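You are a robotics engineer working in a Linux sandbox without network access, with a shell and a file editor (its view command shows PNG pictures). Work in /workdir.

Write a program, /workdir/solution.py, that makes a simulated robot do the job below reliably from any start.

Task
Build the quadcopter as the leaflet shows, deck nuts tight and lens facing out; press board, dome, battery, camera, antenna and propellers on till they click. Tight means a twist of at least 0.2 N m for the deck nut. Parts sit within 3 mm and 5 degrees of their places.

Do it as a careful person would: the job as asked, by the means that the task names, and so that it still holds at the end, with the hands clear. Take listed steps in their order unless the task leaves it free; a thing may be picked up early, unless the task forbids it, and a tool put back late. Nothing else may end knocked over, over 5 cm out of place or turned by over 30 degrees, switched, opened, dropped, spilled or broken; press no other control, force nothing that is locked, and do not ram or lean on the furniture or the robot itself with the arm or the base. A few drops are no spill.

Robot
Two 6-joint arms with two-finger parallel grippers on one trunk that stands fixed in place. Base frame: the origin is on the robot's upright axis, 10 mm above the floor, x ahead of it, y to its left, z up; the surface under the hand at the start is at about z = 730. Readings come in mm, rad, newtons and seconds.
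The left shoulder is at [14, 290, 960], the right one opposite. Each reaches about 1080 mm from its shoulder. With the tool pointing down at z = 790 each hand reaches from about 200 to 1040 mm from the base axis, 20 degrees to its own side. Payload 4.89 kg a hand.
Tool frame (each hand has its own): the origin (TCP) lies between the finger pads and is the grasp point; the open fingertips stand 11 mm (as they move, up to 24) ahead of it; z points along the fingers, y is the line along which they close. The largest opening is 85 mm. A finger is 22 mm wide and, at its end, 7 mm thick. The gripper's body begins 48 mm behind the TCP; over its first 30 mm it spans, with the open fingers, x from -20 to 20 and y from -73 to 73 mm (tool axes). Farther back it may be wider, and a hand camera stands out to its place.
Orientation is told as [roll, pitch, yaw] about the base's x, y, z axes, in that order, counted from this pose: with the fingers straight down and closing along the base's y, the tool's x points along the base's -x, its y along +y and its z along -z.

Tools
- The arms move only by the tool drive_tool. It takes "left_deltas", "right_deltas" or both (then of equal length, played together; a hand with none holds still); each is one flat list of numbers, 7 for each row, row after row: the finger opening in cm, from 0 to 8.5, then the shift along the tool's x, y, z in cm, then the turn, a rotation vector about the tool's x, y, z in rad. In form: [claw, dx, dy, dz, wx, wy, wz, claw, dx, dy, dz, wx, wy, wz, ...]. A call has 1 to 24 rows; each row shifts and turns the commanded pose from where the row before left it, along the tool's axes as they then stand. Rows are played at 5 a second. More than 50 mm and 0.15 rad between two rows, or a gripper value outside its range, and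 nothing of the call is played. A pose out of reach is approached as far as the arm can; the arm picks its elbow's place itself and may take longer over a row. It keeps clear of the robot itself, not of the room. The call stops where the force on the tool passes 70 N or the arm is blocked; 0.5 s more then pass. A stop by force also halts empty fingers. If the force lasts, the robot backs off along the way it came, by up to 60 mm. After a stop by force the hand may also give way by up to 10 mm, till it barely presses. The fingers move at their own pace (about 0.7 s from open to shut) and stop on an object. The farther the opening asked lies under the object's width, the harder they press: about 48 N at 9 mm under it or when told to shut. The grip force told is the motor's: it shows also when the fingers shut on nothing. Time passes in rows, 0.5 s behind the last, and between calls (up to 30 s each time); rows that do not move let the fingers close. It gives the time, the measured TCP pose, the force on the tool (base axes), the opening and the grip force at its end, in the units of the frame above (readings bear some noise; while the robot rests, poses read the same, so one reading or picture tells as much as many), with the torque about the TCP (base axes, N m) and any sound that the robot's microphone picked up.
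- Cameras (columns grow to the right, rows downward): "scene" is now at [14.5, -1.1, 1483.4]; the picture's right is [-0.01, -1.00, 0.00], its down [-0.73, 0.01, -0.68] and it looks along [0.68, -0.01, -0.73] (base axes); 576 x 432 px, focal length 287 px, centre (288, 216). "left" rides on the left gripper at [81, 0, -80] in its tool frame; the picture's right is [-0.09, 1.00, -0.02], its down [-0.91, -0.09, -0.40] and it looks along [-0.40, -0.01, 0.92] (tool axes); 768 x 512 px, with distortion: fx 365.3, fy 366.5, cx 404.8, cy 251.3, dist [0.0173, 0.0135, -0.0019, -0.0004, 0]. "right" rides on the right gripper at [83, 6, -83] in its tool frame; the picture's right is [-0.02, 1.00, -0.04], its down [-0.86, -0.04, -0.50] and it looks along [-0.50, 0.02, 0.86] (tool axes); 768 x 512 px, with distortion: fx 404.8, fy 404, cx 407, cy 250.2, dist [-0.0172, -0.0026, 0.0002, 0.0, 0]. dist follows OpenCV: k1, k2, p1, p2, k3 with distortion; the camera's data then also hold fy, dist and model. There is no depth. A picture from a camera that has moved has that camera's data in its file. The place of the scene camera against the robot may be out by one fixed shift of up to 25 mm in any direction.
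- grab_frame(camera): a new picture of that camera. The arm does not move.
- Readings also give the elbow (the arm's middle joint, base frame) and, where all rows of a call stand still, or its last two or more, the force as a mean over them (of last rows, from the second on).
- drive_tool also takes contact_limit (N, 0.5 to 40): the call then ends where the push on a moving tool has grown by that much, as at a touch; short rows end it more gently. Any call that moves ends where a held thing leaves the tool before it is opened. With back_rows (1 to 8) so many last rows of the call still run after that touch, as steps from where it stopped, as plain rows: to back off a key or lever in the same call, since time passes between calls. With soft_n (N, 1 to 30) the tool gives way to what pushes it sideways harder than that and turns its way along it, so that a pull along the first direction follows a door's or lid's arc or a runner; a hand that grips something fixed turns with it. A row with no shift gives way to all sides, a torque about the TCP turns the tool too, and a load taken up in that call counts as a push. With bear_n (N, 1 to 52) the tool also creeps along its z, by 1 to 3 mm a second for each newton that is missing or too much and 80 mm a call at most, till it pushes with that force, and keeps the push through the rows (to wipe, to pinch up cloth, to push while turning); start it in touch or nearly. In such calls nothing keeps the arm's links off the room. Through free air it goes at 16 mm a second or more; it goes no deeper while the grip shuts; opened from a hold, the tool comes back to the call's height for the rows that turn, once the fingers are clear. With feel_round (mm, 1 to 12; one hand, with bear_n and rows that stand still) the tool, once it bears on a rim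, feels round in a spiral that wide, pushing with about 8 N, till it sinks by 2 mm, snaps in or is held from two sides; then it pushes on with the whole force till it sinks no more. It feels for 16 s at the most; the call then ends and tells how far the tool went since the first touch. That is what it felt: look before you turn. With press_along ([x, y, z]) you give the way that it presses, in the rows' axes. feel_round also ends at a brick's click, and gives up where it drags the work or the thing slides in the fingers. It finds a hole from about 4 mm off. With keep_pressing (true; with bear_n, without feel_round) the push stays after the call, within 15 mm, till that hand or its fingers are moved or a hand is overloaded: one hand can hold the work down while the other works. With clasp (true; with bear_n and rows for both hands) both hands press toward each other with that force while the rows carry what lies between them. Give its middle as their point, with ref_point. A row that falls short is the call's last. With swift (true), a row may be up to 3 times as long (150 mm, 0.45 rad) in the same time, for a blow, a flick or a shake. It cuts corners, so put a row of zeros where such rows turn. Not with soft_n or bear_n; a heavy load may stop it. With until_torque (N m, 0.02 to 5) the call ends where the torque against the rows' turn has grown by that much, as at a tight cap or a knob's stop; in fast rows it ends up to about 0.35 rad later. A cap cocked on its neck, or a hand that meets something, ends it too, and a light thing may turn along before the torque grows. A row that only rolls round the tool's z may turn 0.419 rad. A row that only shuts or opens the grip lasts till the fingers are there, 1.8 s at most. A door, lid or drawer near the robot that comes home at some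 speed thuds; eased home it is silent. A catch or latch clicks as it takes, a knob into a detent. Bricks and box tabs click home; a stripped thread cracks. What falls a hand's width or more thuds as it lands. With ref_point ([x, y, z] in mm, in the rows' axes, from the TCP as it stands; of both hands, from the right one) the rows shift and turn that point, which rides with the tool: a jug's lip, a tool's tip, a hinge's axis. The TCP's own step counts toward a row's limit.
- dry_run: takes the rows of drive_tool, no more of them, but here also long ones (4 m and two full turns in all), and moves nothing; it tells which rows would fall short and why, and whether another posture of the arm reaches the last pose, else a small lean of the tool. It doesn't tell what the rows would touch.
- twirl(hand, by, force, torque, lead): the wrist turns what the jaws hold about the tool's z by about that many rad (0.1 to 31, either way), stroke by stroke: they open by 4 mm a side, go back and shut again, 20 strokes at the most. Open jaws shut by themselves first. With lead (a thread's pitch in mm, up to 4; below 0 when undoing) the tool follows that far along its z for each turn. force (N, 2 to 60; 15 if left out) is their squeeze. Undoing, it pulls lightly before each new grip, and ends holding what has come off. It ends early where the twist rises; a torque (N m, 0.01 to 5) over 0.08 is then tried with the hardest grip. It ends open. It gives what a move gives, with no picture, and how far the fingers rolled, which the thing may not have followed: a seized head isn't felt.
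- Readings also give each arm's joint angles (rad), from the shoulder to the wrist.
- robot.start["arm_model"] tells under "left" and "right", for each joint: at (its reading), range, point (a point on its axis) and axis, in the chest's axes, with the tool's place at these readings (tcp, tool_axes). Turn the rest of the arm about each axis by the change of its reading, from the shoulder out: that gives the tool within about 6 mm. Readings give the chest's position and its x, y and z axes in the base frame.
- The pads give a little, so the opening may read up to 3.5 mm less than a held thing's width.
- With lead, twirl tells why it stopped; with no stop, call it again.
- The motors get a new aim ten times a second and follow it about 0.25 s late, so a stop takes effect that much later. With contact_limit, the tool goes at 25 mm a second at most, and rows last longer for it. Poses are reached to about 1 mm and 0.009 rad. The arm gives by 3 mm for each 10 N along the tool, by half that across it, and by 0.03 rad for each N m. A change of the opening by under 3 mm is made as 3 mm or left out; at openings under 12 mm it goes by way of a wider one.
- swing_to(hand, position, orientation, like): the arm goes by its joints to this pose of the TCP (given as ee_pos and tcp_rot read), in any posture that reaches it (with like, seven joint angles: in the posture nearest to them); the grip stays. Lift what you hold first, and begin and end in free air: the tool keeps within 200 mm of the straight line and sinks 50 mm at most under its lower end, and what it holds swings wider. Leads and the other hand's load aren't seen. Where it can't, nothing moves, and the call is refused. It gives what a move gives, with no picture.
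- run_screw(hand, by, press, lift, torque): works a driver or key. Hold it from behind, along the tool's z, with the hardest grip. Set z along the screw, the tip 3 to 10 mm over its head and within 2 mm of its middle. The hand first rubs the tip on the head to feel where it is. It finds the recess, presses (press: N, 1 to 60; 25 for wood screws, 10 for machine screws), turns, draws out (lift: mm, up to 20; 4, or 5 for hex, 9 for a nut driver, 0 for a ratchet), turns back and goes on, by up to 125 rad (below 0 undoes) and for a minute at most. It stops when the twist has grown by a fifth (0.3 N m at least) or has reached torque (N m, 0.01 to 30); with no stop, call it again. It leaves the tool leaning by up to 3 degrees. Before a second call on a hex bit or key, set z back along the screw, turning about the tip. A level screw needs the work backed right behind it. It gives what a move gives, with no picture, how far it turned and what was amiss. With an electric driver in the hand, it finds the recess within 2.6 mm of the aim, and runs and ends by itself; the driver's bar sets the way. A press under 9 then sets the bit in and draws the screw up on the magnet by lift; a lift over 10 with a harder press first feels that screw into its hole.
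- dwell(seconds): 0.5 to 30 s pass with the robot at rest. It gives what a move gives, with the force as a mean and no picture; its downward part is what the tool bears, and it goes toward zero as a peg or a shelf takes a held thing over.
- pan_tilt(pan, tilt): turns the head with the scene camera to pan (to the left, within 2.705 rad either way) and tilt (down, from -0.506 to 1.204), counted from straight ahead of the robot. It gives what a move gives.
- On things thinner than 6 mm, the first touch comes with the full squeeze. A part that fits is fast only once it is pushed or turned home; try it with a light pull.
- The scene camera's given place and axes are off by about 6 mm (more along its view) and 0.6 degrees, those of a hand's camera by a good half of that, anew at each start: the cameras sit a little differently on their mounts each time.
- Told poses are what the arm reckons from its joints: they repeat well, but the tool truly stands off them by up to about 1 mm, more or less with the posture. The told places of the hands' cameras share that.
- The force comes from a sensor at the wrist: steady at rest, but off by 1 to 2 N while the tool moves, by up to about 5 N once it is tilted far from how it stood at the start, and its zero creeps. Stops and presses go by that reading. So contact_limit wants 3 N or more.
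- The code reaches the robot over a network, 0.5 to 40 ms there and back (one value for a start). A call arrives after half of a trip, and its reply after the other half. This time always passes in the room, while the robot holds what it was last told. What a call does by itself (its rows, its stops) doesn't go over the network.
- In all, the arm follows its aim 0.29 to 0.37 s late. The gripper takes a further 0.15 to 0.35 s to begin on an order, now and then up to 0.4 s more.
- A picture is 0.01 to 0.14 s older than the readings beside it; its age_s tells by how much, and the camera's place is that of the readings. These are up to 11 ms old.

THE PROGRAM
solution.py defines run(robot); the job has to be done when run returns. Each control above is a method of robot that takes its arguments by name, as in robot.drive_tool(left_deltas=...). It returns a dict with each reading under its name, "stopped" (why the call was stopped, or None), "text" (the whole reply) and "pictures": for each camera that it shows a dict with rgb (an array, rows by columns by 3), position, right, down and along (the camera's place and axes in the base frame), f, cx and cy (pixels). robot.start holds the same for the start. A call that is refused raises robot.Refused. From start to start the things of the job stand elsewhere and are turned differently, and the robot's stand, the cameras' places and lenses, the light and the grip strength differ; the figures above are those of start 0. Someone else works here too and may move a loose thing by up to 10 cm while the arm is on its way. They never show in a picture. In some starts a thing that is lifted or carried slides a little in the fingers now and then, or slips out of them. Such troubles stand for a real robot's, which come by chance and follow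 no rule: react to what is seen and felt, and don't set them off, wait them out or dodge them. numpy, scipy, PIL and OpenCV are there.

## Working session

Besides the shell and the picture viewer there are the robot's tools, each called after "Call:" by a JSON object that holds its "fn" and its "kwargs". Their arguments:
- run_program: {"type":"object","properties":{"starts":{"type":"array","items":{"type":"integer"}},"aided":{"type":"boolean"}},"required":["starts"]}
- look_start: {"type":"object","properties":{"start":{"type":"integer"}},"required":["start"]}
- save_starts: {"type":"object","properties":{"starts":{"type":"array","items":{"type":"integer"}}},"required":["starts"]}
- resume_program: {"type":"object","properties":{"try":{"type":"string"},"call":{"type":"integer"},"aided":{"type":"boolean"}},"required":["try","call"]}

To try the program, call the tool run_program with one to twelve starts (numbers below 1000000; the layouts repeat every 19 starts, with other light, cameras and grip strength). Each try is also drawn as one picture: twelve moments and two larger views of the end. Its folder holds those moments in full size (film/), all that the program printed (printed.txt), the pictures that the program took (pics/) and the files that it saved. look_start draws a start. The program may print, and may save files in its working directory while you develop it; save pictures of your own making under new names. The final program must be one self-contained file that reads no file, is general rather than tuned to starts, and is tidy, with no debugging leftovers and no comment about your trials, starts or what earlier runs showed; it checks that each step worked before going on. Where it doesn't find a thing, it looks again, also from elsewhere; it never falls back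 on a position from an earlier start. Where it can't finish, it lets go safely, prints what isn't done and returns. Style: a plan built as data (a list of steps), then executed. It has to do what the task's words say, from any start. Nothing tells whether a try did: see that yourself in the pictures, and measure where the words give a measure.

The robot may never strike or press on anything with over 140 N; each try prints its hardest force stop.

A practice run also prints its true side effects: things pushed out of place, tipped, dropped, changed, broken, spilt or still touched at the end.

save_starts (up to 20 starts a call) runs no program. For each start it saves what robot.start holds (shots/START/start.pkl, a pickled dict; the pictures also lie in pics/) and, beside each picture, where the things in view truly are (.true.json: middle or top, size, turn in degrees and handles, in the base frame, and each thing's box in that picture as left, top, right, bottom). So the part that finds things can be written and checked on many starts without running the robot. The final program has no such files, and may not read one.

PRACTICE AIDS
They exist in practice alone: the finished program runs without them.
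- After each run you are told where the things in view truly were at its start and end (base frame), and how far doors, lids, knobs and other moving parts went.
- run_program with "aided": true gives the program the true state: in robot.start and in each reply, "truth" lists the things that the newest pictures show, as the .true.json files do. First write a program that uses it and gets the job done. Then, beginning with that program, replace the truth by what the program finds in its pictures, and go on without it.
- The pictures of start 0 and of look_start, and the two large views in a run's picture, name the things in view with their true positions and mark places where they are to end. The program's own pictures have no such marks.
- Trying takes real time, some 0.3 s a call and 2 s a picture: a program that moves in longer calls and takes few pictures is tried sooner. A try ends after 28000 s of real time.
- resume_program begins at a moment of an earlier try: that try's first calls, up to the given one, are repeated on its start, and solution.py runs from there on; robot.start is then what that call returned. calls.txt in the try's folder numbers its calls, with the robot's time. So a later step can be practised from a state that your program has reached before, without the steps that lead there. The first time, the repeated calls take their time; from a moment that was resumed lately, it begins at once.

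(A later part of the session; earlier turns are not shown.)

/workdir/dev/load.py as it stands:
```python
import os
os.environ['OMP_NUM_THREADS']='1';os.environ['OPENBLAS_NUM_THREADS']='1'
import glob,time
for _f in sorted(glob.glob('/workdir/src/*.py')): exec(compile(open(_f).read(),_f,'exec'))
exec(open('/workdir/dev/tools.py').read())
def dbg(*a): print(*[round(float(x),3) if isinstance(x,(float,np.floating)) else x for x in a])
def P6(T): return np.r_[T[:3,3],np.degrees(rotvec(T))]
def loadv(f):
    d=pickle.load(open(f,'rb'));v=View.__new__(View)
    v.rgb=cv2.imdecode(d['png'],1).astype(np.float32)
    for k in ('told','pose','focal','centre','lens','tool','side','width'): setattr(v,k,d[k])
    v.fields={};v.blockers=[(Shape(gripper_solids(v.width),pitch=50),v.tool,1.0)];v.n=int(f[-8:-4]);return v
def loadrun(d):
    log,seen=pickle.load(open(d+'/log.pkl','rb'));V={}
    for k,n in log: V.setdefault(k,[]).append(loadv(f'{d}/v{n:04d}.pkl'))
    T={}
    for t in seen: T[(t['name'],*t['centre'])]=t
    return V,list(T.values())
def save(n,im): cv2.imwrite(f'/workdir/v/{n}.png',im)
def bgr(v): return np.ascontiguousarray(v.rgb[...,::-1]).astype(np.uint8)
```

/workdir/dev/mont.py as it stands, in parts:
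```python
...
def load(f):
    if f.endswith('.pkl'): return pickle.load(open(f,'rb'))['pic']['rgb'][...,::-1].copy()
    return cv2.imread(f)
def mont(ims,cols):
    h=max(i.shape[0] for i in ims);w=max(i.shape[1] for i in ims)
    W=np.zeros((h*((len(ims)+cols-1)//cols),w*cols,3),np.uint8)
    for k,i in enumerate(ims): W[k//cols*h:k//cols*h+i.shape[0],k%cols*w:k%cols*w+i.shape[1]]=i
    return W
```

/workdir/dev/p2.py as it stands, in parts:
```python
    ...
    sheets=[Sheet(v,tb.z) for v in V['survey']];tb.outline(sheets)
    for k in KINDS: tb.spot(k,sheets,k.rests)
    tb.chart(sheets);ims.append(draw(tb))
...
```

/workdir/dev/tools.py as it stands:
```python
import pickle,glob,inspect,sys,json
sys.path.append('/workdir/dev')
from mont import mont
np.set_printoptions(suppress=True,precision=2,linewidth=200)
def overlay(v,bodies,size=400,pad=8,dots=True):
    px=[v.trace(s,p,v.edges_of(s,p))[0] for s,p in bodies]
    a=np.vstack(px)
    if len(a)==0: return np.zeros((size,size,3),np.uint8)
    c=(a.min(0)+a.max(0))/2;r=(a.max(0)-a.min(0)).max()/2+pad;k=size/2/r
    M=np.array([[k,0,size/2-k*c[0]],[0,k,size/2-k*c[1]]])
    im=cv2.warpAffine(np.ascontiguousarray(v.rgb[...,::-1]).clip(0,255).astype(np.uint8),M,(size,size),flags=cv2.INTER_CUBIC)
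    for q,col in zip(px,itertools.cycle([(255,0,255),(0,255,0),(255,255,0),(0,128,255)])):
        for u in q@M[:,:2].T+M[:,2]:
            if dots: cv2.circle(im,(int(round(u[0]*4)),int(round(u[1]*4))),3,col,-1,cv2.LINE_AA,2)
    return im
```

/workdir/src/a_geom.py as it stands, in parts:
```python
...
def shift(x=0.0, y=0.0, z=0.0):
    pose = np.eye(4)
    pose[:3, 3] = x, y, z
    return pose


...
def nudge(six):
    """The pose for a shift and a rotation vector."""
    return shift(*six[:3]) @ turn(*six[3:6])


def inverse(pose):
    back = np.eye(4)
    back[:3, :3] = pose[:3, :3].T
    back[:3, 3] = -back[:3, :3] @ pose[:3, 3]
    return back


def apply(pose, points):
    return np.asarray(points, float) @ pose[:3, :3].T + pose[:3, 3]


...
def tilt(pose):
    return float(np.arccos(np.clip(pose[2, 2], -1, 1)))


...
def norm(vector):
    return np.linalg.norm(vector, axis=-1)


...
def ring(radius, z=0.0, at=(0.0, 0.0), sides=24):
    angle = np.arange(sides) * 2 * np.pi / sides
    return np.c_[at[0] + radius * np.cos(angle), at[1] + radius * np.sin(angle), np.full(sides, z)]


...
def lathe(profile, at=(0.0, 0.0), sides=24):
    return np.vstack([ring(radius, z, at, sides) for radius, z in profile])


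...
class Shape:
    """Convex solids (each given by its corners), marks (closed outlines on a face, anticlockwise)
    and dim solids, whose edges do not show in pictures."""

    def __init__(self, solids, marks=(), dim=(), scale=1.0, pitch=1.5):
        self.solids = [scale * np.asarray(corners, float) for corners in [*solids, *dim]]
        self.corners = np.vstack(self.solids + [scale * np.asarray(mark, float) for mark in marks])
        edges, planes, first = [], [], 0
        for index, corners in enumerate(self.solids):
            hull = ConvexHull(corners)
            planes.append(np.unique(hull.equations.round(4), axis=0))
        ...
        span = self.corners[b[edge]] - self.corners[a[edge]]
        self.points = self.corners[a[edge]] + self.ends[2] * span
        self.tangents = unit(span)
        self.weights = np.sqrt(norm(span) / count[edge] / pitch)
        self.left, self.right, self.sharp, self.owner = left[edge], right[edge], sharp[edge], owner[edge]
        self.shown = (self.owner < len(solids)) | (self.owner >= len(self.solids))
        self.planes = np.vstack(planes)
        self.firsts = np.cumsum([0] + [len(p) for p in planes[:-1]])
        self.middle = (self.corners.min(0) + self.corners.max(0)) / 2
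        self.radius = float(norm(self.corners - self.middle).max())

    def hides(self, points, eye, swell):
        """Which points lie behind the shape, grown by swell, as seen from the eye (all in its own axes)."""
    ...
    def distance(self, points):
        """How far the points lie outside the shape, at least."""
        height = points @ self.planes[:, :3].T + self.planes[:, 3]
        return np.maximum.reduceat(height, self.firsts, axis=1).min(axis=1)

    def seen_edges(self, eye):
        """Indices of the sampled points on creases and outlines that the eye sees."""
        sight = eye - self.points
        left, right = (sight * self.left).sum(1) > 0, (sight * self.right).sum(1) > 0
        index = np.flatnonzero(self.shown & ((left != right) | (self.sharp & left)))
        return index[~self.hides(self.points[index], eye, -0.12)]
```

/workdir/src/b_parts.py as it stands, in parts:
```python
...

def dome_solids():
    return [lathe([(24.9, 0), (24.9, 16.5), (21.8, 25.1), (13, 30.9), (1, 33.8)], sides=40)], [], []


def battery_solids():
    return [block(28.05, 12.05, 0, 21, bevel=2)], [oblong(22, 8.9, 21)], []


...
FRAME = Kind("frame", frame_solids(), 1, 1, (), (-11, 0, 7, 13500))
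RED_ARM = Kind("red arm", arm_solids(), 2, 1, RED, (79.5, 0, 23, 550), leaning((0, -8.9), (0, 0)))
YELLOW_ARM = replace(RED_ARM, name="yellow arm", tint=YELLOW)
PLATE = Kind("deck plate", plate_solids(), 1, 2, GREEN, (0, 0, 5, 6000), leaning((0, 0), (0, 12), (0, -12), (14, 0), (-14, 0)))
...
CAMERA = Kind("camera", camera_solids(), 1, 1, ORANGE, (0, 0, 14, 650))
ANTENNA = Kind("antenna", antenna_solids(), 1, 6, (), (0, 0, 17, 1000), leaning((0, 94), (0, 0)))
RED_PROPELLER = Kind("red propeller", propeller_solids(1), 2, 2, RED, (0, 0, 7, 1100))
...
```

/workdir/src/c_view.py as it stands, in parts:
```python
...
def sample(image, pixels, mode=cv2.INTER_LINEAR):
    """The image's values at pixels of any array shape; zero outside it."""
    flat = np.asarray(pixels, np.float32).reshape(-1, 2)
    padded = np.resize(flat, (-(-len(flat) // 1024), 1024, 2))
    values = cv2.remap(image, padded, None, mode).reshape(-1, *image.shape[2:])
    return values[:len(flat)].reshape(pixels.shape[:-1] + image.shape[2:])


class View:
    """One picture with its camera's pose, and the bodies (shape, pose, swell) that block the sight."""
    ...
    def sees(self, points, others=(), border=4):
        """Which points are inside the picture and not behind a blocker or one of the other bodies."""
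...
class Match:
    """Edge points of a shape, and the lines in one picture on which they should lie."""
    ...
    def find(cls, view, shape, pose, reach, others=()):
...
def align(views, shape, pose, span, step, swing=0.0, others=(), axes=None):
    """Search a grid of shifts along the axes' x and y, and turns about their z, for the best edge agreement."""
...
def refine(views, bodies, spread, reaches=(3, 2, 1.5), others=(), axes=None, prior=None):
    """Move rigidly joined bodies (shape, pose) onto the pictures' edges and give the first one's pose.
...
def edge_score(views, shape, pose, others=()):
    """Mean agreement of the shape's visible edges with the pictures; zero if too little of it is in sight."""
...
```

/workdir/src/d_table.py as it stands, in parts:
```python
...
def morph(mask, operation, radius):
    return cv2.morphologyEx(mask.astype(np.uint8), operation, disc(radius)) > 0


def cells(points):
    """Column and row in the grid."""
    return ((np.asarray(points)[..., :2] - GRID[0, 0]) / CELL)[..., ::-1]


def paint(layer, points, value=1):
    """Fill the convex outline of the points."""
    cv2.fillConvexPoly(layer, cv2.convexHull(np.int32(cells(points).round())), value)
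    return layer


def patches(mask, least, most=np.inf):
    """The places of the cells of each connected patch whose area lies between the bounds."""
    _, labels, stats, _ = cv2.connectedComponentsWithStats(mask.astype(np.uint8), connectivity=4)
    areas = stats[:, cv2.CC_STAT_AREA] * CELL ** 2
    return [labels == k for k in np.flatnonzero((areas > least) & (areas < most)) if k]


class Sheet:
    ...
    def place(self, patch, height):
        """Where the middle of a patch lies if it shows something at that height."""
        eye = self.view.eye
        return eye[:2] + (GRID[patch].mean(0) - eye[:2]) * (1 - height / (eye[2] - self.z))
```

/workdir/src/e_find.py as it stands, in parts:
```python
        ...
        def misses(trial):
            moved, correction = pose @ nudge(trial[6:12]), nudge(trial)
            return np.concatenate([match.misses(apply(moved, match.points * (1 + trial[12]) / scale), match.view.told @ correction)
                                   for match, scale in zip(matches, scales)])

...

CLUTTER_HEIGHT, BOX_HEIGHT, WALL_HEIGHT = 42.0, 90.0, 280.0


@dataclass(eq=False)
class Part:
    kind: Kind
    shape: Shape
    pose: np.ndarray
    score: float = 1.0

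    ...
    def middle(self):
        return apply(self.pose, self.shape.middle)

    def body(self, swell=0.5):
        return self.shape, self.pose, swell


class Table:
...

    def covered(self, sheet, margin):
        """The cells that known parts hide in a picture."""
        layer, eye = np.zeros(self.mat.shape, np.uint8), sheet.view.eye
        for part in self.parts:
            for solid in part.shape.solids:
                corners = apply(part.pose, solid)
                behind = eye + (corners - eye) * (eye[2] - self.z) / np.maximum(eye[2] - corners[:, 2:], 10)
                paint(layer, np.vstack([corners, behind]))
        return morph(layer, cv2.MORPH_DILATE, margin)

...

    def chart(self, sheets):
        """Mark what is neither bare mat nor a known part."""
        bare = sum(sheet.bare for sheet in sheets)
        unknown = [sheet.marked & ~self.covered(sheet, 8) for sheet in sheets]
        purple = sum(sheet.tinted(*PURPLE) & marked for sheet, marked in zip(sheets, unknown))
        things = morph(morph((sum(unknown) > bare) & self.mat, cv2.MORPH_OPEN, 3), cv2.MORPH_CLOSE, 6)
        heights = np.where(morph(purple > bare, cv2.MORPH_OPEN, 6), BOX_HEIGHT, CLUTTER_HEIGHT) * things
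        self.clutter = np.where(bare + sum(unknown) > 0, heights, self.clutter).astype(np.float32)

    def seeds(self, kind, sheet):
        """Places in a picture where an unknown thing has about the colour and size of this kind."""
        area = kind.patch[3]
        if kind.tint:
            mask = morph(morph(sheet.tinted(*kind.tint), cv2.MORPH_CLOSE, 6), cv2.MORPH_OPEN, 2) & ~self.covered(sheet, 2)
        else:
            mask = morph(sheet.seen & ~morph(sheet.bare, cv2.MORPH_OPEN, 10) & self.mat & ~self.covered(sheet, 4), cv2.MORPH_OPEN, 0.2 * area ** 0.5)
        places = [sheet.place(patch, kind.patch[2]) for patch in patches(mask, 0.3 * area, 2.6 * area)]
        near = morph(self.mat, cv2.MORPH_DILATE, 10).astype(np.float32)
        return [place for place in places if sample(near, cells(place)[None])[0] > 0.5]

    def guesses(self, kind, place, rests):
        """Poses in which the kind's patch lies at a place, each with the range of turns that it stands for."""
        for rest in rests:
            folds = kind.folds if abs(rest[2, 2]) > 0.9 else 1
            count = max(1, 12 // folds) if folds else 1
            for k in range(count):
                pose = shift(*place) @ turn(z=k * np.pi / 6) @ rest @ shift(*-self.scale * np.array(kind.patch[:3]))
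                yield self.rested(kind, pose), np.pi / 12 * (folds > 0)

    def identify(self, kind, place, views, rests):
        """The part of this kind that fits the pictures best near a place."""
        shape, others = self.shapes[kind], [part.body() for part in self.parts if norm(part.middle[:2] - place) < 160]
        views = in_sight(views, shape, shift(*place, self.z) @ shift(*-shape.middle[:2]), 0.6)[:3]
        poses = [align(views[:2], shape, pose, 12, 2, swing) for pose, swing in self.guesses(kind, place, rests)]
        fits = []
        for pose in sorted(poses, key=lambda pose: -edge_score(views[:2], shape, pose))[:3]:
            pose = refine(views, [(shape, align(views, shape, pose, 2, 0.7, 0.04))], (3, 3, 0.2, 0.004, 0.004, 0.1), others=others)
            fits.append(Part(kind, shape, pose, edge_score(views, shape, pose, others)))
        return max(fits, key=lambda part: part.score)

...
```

View /workdir/v/m1.png

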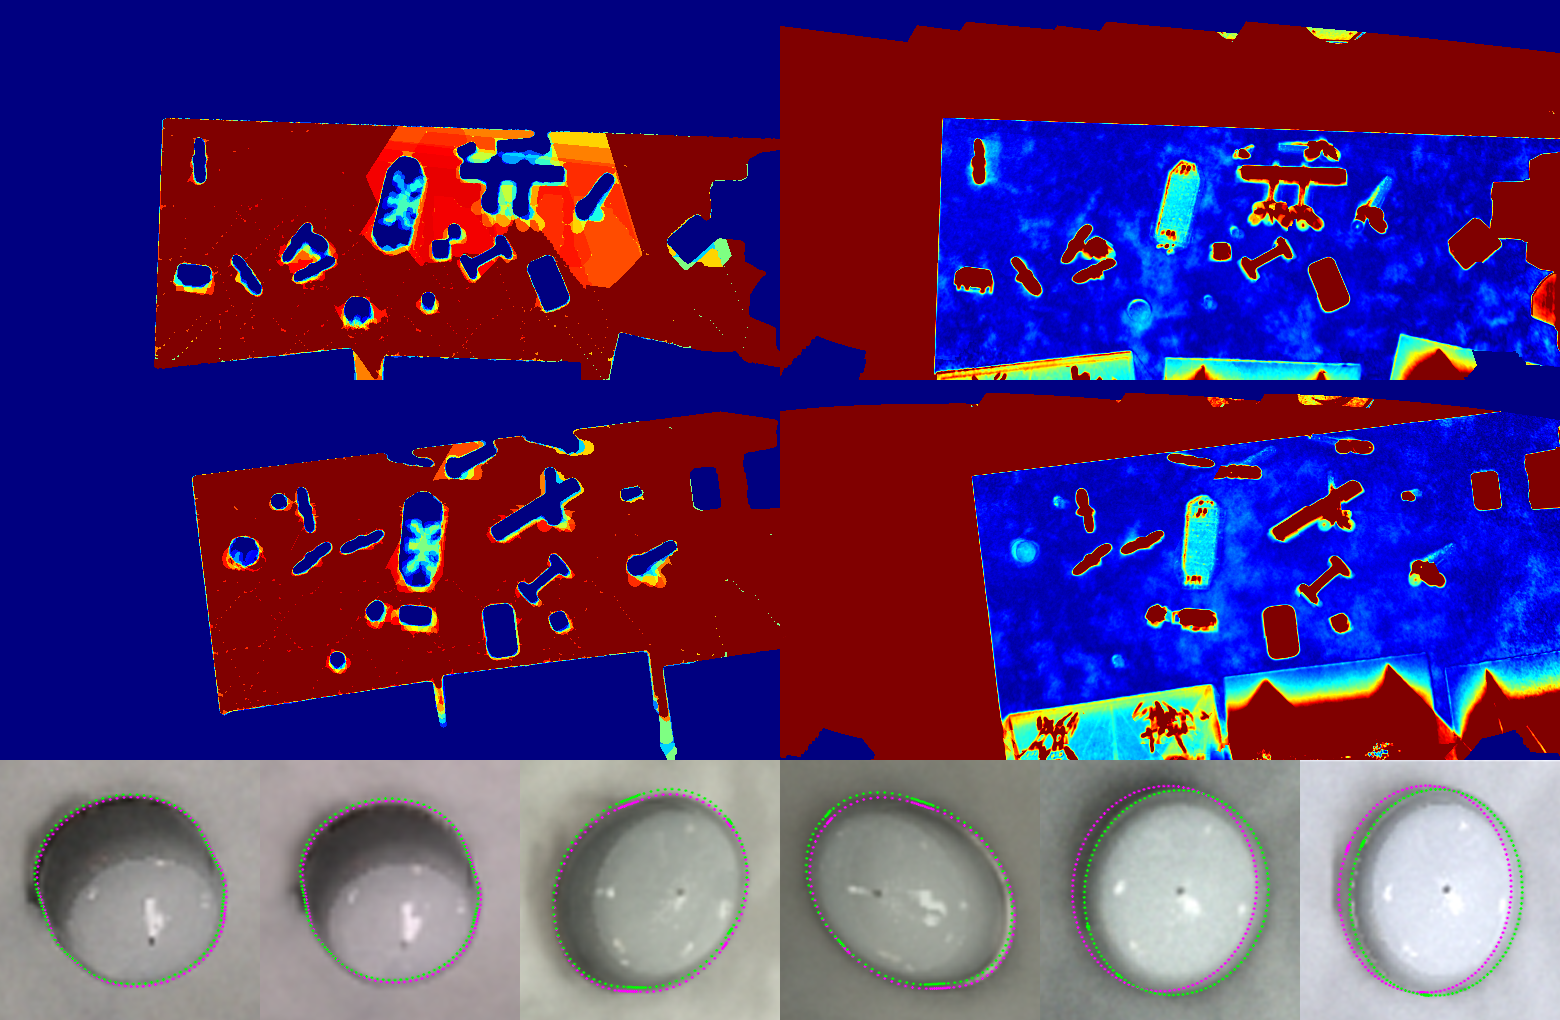

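```bash
cd /workdir && grep -n -E "dome|board" runs/009_start0/printed.txt | cut -c1-200; cat > dev/p3.py <<'EOF'
exec(open('/workdir/dev/load.py').read())
import re
L=open('runs/009_start0/printed.txt').read().splitlines()
o=[]
for nm,f in (('dome',dome_solids),('board',board_solids)):
  sh=Shape(*f(),0.981)
  for l in L:
    m=re.match(r'\[(\d+)\] '+nm+r' (A|AB|C) \[([^\]]*)\]',l)
    if m:
        v=loadv(f'runs/009_start0/v{int(m[1]):04d}.pkl');x=np.array(m[3].split(),float);p=nudge(np.r_[x[:3],np.radians(x[3:])])
        o.append(overlay(v,[(sh,p)],450,15))
        if m[2]=='C':
            w=loadv(sorted(g for g in glob.glob('runs/009_start0/v*.pkl') if int(g[-8:-4])>v.n)[0]);o.append(overlay(w,[(sh,w.tool@inverse(v.tool)@p)],450,40))
save('m1',mont(o,4))
EOF
python3 dev/p3.py
```

```text
149:[125] ===== board
151:[127] board A [599.08  50.02 730.82   0.    -0.   -34.18] 0.816
153:[129] board AB [599.07  50.   731.09  -0.01  -0.04 -34.14] 0.457
156:[132] board C [599.13  49.61 731.09  -0.01  -0.07 -33.9 ] 0.458 inhand [ 0.21 -0.1  -0.43 -0.04 -0.09  0.15]
177:[146] AFTER board [ 831.59 -110.39  730.34   -0.24   -0.29  -11.66] [-0.1  -0.17 -0.19 -0.4   0.71  1.05] 0.115
178:[146] ===== dome
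180:[148] dome A [ 569.74 -196.68  730.55    0.      0.     -1.59] 0.483
182:[150] dome AB [ 569.53 -196.47  730.83   -0.     -0.      0.74] 0.245
185:[153] dome C [ 569.87 -196.36  730.83   -0.     -0.01   -0.11] 0.227 inhand [ 0.12  0.34 -0.51  0.06 -0.06 -0.81]
206:[167] AFTER dome [ 832.49 -110.46  729.88   -0.3    -0.38  -11.69] [ 0.1   0.    0.5   0.02 -0.3  -0.21] 0.055
```

View /workdir/v/m1.png

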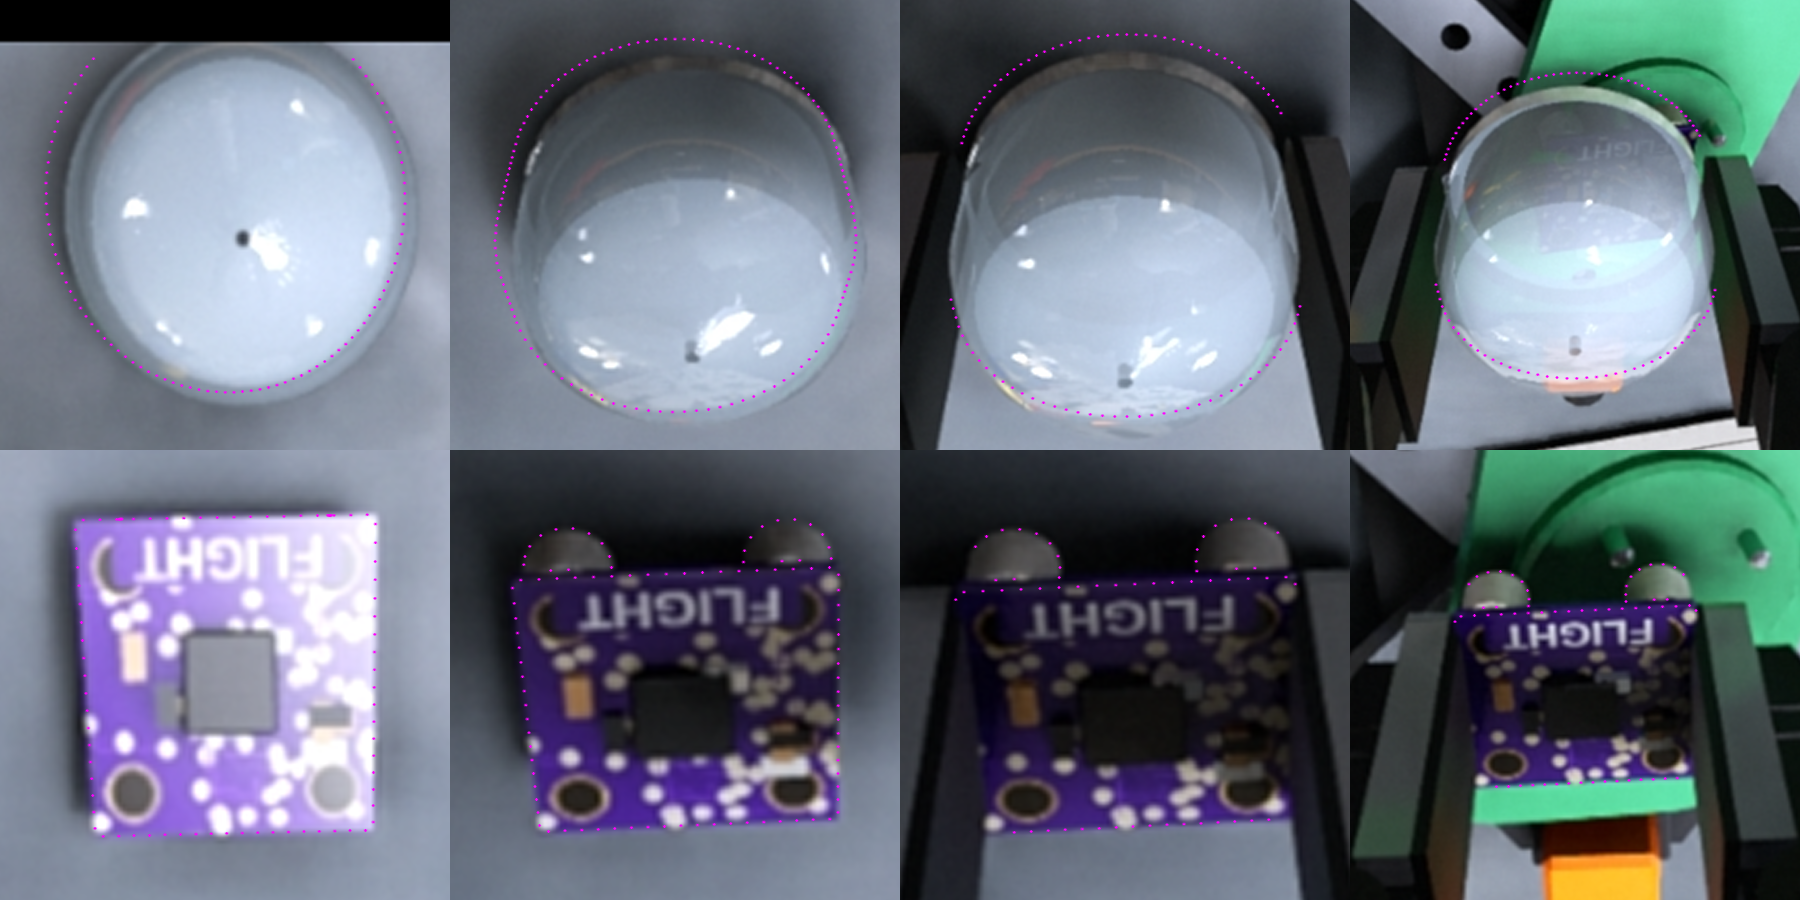

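```bash
cd /workdir && python3 - <<'EOF'
s=open('/workdir/src/a_geom.py').read()
s=s.replace('''        return index[~self.hides(self.points[index], eye, -0.12)]''','''        return index[self.inner[index] | ~self.hides(self.points[index], eye, -0.12)]''')
s=s.replace('''        self.middle = (self''','''        self.inner = (self.owner >= len(self.solids)) & (self.distance(self.points) < -1)
        self.middle = (self''')
s=s.replace('''marks (closed outlines on a face, anticlockwise)
    and dim''','''marks (closed outlines, anticlockwise, on a face or inside
    a clear solid) and dim''')
open('/workdir/src/a_geom.py','w').write(s)
EOF
cat > dev/p3.py <<'EOF'
exec(open('/workdir/dev/load.py').read())
from scipy.optimize import least_squares
c0=nudge([-1.27,-7.62,0.89,2.99e-3,-4.79e-3,3.14e-3])
V=[loadv(f'runs/009_start0/v{n:04d}.pkl') for n in (148,150)]+[View(pickle.load(open(f,'rb'))['pic'],c0) for f in sorted(glob.glob('runs/00[34]_start0/dome*.pkl'))]
def mk(q): return Shape([lathe([(q[0],0),(q[0],q[1]),(q[2],25.1),(q[3],30.9),(1,q[6])],sides=40)],[ring(q[4],q[5],sides=40)]+[ring(1,q[6],sides=10)]*2,[],0.981)
q=np.array([24.9,16.5,21.8,13,22,17,33.8,572,-195]);
for it in range(6):
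    sh=mk(q);p=shift(*q[7:],730.6)
    ms=[Match.find(v,sh,p,(4,3,3,2,2,2)[it]) for v in V]
    def res(x):
        s=mk(x);a,b,t=sh.ends;P=s.corners[a]+t*(s.corners[b]-s.corners[a])
        return np.concatenate([m.weights*m.misses(apply(shift(*x[7:],730.6),P[m.index])) for m in ms]+[(x-q)*.3])
    q=least_squares(res,q,loss='soft_l1',f_scale=.5,diff_step=1e-4).x;print(q)
sh=mk(q);p=shift(*q[7:],730.6)
for v in V:
    r=refine([v],[(sh,align([v],sh,shift(2,-2)@p,6,.7))],LEVEL);print(P6(inverse(p)@r)[:3],edge_score([v],sh,r))
save('m1',mont([overlay(v,[(sh,p)],450,15) for v in V],4))
EOF
python3 dev/p3.py
```

```text
[  24.82   15.92   21.7    12.13   21.9    17.1    34.05  572.27 -194.74]
[  24.88   15.57   21.74   11.26   21.86   17.22   33.98  572.36 -194.68]
[  24.92   15.42   21.73   10.35   21.85   17.32   33.95  572.4  -194.66]
[  24.93   15.4    21.74   10.35   21.84   17.34   33.95  572.4  -194.65]
[  24.93   15.41   21.75   10.35   21.83   17.37   33.95  572.4  -194.64]
[  24.93   15.41   21.75   10.35   21.82   17.4    33.96  572.4  -194.64]
[-0.59  0.2  -0.1 ] 0.534957905669109
[-0.01 -0.16 -0.14] 0.3047649522912451
[-0.02 -0.06  0.  ] 0.4532550619576377
[ 0.01 -0.13  0.06] 0.343924387027455
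[0.21 0.   0.03] 0.46707426819957426
[-0.21  0.17  0.12] 0.32710158237519343
[-0.06 -0.22  0.13] 0.26050802748114926
```

View /workdir/v/m1.png

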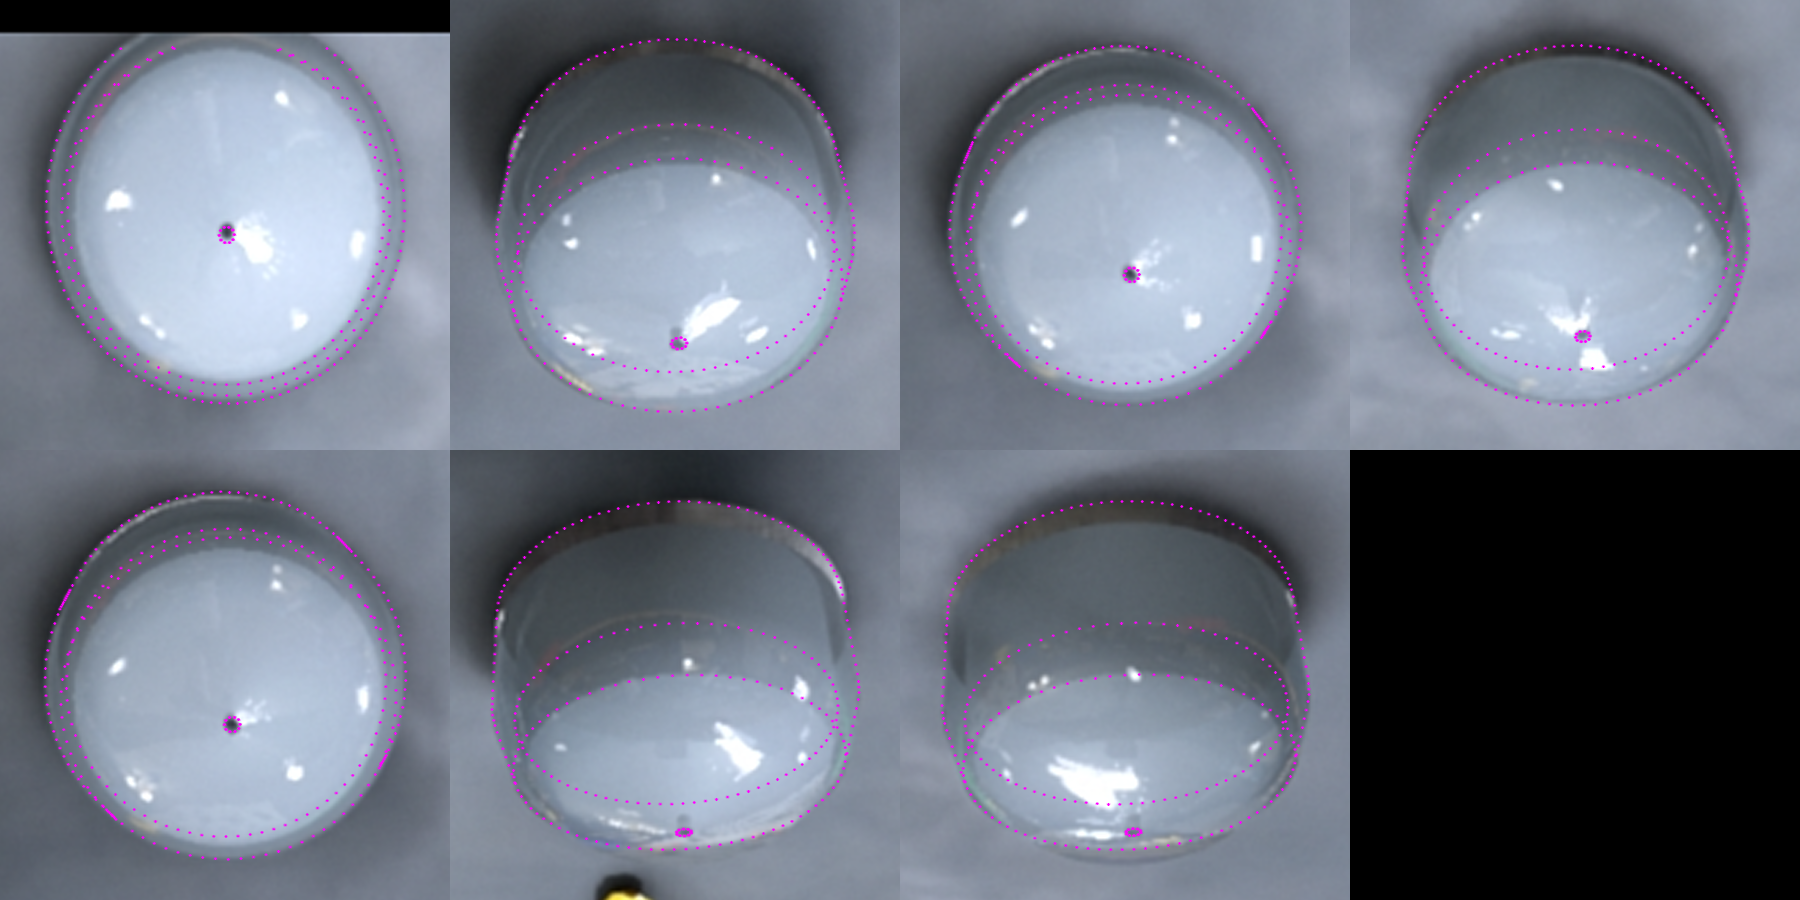

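```bash
cd /workdir && sed -i 's/self.distance(self.points) < -1)/self.distance(self.points) < -0.3)/' src/a_geom.py && python3 - <<'EOF'
s=open('/workdir/dev/p3.py').read()
a=s.index('def mk');b=s.index('for it in')
s=s[:a]+'''def mk(q): 
    s=Shape([lathe([(q[0],0)]+[(q[0]*np.cos(t),q[1]+(q[2]-q[1])*np.sin(t)) for t in np.linspace(0,1.53,8)],sides=40)],[ring(q[4],q[5],sides=40)]+[ring(q[3],q[6],sides=10)]*2,[],0.981)
    s.inner=s.owner>0;return s
q=np.array([24.9,16,34,1,20.8,26,33.8,572.3,-194.7]);
'''+s[b:]
s=s.replace("(4,3,3,2,2,2)","(3,3,2,2,2,2)").replace("450,15","330,15")
exec(s)
EOF
```

```text
[  24.91   14.67   34.44    0.85   20.63   25.75   33.98  572.39 -194.68]
[  24.92   14.18   34.55    0.84   20.48   25.65   34.    572.38 -194.68]
[  24.89   14.07   34.79    0.84   20.31   25.65   34.04  572.32 -194.71]
[  24.85   14.12   35.07    0.85   20.17   25.6    34.09  572.23 -194.71]
[  24.83   14.2    35.24    0.85   20.14   25.53   34.1   572.2  -194.71]
[  24.81   14.45   35.24    0.85   20.12   25.47   34.12  572.17 -194.7 ]
[-0.24  0.14 -0.09] 0.6901188799059906
[-0.05 -0.14  0.11] 0.41322605684669056
[-0.05 -0.12 -0.2 ] 0.5771655092763835
[-0.07 -1.16  0.06] 0.4568696443816753
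[ 0.17 -0.01 -0.19] 0.6128598194207923
[-0.02  0.3  -0.03] 0.33907621041450897
[ 0.13 -2.3   0.08] 0.3561859548541236
```

View /workdir/v/m1.png

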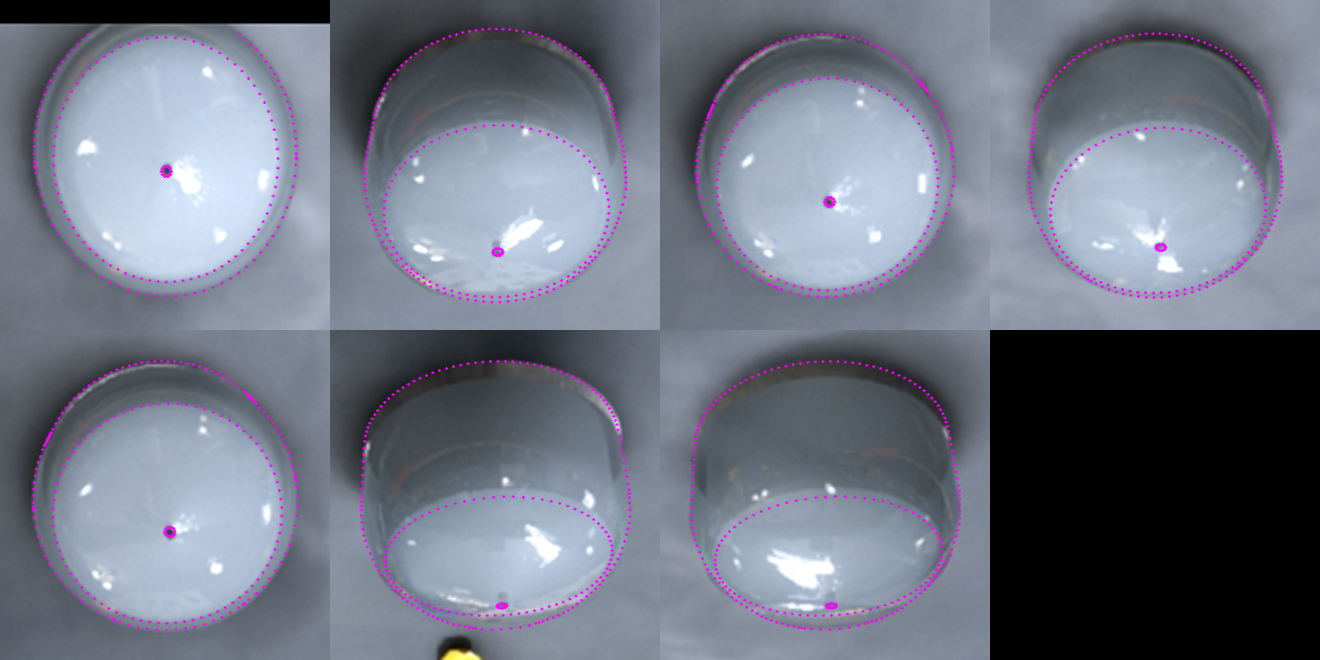

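```bash
cd /workdir && python3 - <<'EOF'
s=open('/workdir/dev/p3.py').read()
a=s.index('def mk');b=s.index('for it in')
s=s[:a]+'''def mk(q): 
    s=Shape([lathe([(q[0],0),(q[0],16),(q[1],25.3),(q[2],31.8),(1,34)],sides=40)],[ring(q[4],q[5],sides=40)]+[ring(q[3],q[6],sides=10)]*2,[],0.981)
    s.inner=s.owner>0;return s
q=np.array([24.9,21.8,12.5,.85,19.5,23.6,34,572.3,-194.7]);
'''+s[b:]
s=s.replace("(4,3,3,2,2,2)","(3,3,2,2,2,2)").replace("450,15","330,15")
exec(s)
EOF
```

```text
[  24.87   21.64   12.12    0.85   20.18   23.64   33.99  572.38 -194.69]
[  24.87   21.61   11.49    0.85   20.25   23.74   33.99  572.38 -194.68]
[  24.88   21.64   11.05    0.85   20.25   23.74   33.98  572.4  -194.68]
[  24.89   21.66   10.65    0.84   20.25   23.74   33.98  572.4  -194.68]
[  24.89   21.67    9.58    0.85   20.25   23.74   33.98  572.4  -194.67]
[  24.89   21.67    8.54    0.84   20.25   23.74   33.98  572.41 -194.68]
[-0.32  0.22 -0.04] 0.5684954104049016
[-0.03 -0.14  0.11] 0.43488264451768543
[ 0.01 -0.08 -0.09] 0.5308300533338671
[-0.07 -0.37  0.12] 0.47836477729920124
[ 0.16  0.05 -0.05] 0.5610233743853986
[-0.19  0.24  0.05] 0.433310646734318
[ 0.02 -0.19  0.12] 0.37002607806141397
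```

```bash
cd /workdir && python3 - <<'EOF'
s=open('/workdir/src/b_parts.py').read()
a=s.index('def dome_solids');b=s.index('def battery_solids')
s=s[:a]+'''def dome_solids():
    shell = lathe([(24.9, 0), (24.9, 16), (21.7, 25.3), (17.3, 29.1), (12, 31.7), (1, 34)], sides=40)
    return [shell], [ring(20.25, 23.75, sides=40), ring(0.85, 34, sides=24)], []


'''+s[b:]
open('/workdir/src/b_parts.py','w').write(s)
s=open('/workdir/src/e_find.py').read()
a=s.index('    def covered');b=s.index('    def chart')
s=s[:a]+'''    def covered(self, sheet, margin, parts=None):
        """The cells that parts, by default all known ones, hide in a picture."""
        layer, eye = np.zeros(self.mat.shape, np.uint8), sheet.view.eye
        for part in self.parts if parts is None else parts:
            for solid in part.shape.solids:
                corners = apply(part.pose, solid)
                behind = eye + (corners - eye) * (eye[2] - self.z) / np.maximum(eye[2] - corners[:, 2:], 10)
                paint(layer, np.vstack([corners, behind]) if margin else behind)
        return morph(layer, cv2.MORPH_DILATE, margin)

    def outline(self, sheets):
        """Find the mat's extent, and the wall of leaflet stands behind it."""
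        votes, seen = sum(sheet.bare | self.covered(sheet, 12) for sheet in sheets), sum(sheet.seen for sheet in sheets)
        free = morph(max(patches(morph(votes > 0.5 * seen, cv2.MORPH_CLOSE, 4), 0), key=np.sum), cv2.MORPH_OPEN, 20)
        hull = paint(np.zeros(self.mat.shape, np.uint8), GRID[free]) > 0
        behind = ~np.maximum.accumulate(free[::-1], axis=0)[::-1] & (GRID[..., 0] > 760)
        self.wall = morph(behind, cv2.MORPH_CLOSE, 50)
        self.mat = hull & ~self.wall

'''+s[b:]
a=s.index('    def seeds');b=s.index('    def guesses')
s=s[:a]+'''    def seeds(self, kind, sheet):
        """Places in a picture where an unknown thing has about the colour and size of this kind."""
        area = kind.patch[3]
        if kind.tint:
            mask = morph(morph(sheet.tinted(*kind.tint), cv2.MORPH_CLOSE, 6) & ~self.covered(sheet, 2), cv2.MORPH_OPEN, 2)
        else:
            mask = sheet.seen & self.mat & ~morph(sheet.bare, cv2.MORPH_OPEN, 10) & ~self.covered(sheet, 4)
            mask = morph(mask & ~morph(sheet.saturation > 0.2, cv2.MORPH_DILATE, 2), cv2.MORPH_OPEN, 0.2 * area ** 0.5)
        places = [sheet.place(patch, kind.patch[2]) for patch in patches(mask, 0.3 * area, 2.6 * area)]
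        near = morph(self.mat, cv2.MORPH_DILATE, 6).astype(np.float32)
        return [place for place in places if sample(near, cells(place)[None])[0] > 0.5]

'''+s[b:]
a=s.index('    def identify')
s=s[:a]+'''    def likeness(self, part, sheets, others=()):
        """The part's edge score, lessened where its outline lacks its colour or lies over bare mat."""
        outlines = [self.covered(sheet, 0, [part]) & sheet.seen for sheet in sheets]
        size = max(1, sum(outline.sum() for outline in outlines))
        bare = sum((morph(sheet.bare, cv2.MORPH_OPEN, 14) & outline).sum() for sheet, outline in zip(sheets, outlines))
        tints = [sheet.tinted(*part.kind.tint) if part.kind.tint else sheet.saturation < 0.2 for sheet in sheets]
        tinted = sum((tint & outline).sum() for tint, outline in zip(tints, outlines))
        wanted = 0.06 if part.kind in ARMS else 0.4
        edges = edge_score([sheet.view for sheet in sheets], part.shape, part.pose, others)
        return edges * min(1.0, tinted / size / wanted) - bare / size

    def identify(self, kind, place, sheets, rests):
        """The part of this kind that fits the pictures best near a place."""
        shape, others = self.shapes[kind], [part.body() for part in self.parts if norm(part.middle[:2] - place) < 160]
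        around = np.vstack([ring(share * shape.radius, self.z + 10, place, 8) for share in (0.3, 0.9, 1.5)])
        sheets = sorted(sheets, key=lambda sheet: norm(sheet.view.eye - around[0]) * (4 - 3 * sheet.view.sees(around).mean()))[:3]
        views = [sheet.view for sheet in sheets]
        poses = [align(views[:2], shape, pose, 12, 2, swing) for pose, swing in self.guesses(kind, place, rests)]
        fits = []
        for pose in sorted(poses, key=lambda pose: -edge_score(views, shape, pose))[:3]:
            part = Part(kind, shape, refine(views, [(shape, align(views, shape, pose, 2, 0.7, 0.04))], spread_of(kind, pose), others=others))
            fits.append(replace(part, score=self.likeness(part, sheets, others)))
        return max(fits, key=lambda part: part.score)

    def missing(self, kind):
        return kind.count - sum(part.kind is kind for part in self.parts)

    def admit(self, part):
        if self.missing(part.kind) and all(norm(part.middle - other.middle) > 14 for other in self.parts):
            self.parts.append(part)

    def spot(self, kinds, sheets, fallen=False):
        """Add the missing parts of these kinds that the pictures show: sure fits at once, then the fair ones."""
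        fair = []
        for kind in filter(self.missing, kinds):
            seeds = [place for sheet in sheets for place in self.seeds(kind, sheet)]
            for _ in range(12):
                if not seeds or not self.missing(kind):
                    break
                near = max((norm(seeds - place) < 9 for place in seeds), key=np.sum)
                part = self.identify(kind, np.array(seeds)[near].mean(0), sheets, kind.falls if fallen else kind.rests)
                CANDS.append(part)  #DBG
                seeds = list(np.array(seeds)[~near])
                if part.score > (0.37 if kind is FRAME else SURE):
                    self.admit(part)
                elif part.score > FAIR:
                    fair.append(part)
        for part in sorted(fair, key=lambda part: -part.score):
            self.admit(part)
'''
s=s.replace('''WALL_HEIGHT = 42.0, 90.0, 280.0
''','''WALL_HEIGHT = 42.0, 90.0, 280.0
SURE, FAIR = 0.43, 0.3  # edge scores


def spread_of(kind, pose):
    """How far a part's pose may be off its guess; arms and the plate may lean on other things."""
    leans = kind in ARMS or (kind is PLATE and tilt(pose) > 0.03)
    return (3, 3, 2, 0.05, 0.05, 0.1) if leans else (3, 3, 0.2, 0.002, 0.002, 0.1)
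''')
open('/workdir/src/e_find.py','w').write(s)
s=open('/workdir/src/b_parts.py').read()
s=s.replace('(0, 0, 17, 1000)','(0, 0, 21, 700)').replace('KINDS = ','ARMS = (RED_ARM, YELLOW_ARM)\nKINDS = ')
open('/workdir/src/b_parts.py','w').write(s)
EOF
sed -i 's/    for k in KINDS: tb.spot(k,sheets,k.rests)/    tb.spot(KINDS,sheets);tb.outline(sheets)/' dev/p2.py; python3 dev/p2.py
```

```text
runs/010_start21 16 11 33 []
runs/010_start23 17 15 30 [('yellow propeller', np.float64(0.58), array([ 808., -286.]))]
runs/010_start25 14 18 44 []
runs/010_start32 16 20 45 []
runs/010_start33 17 14 21 []
runs/010_start34 16 15 40 []
frame [np.float64(0.3), np.float64(0.33), np.float64(0.36), np.float64(0.38), np.float64(0.38)] false [np.float64(-0.07), np.float64(-0.18), np.float64(-0.44), np.float64(-0.45)]
deck plate [np.float64(0.45), np.float64(0.46), np.float64(0.49), np.float64(0.49), np.float64(0.49), np.float64(0.52)] false []
red arm [np.float64(0.53), np.float64(0.53), np.float64(0.54), np.float64(0.56), np.float64(0.56), np.float64(0.57)] false []
yellow arm [np.float64(0.46), np.float64(0.48), np.float64(0.51), np.float64(0.52), np.float64(0.54), np.float64(0.56)] false [np.float64(0.12), np.float64(0.01), np.float64(-0.02), np.float64(-0.09), np.float64(-0.1)]
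red propeller [np.float64(0.61), np.float64(0.61), np.float64(0.64), np.float64(0.64), np.float64(0.65), np.float64(0.65)] false []
yellow propeller [np.float64(0.62), np.float64(0.62), np.float64(0.64), np.float64(0.65), np.float64(0.66), np.float64(0.67)] false []
battery [np.float64(0.59), np.float64(0.59), np.float64(0.59), np.float64(0.6), np.float64(0.63), np.float64(0.64)] false []
camera [np.float64(0.41), np.float64(0.47), np.float64(0.5), np.float64(0.54), np.float64(0.54), np.float64(0.54)] false [np.float64(0.06), np.float64(0.01), np.float64(-0.03), np.float64(-0.04), np.float64(-0.07)]
board [np.float64(0.4), np.float64(0.46), np.float64(0.46), np.float64(0.5)] false [np.float64(0.2), np.float64(0.08)]
deck nut [np.float64(0.51), np.float64(0.55), np.float64(0.6), np.float64(0.62), np.float64(0.62), np.float64(0.62)] false [np.float64(0.22), np.float64(0.22), np.float64(0.15), np.float64(0.14), np.float64(0.14)]
dome [np.float64(0.32), np.float64(0.33), np.float64(0.38), np.float64(0.4), np.float64(0.48), np.float64(0.52)] false [np.float64(0.2), np.float64(0.17), np.float64(0.17), np.float64(0.17), np.float64(0.16)]
antenna [np.float64(0.43), np.float64(0.47), np.float64(0.49), np.float64(0.54), np.float64(0.57)] false [np.float64(0.28), np.float64(0.27), np.float64(0.24), np.float64(0.24), np.float64(0.23)]
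```

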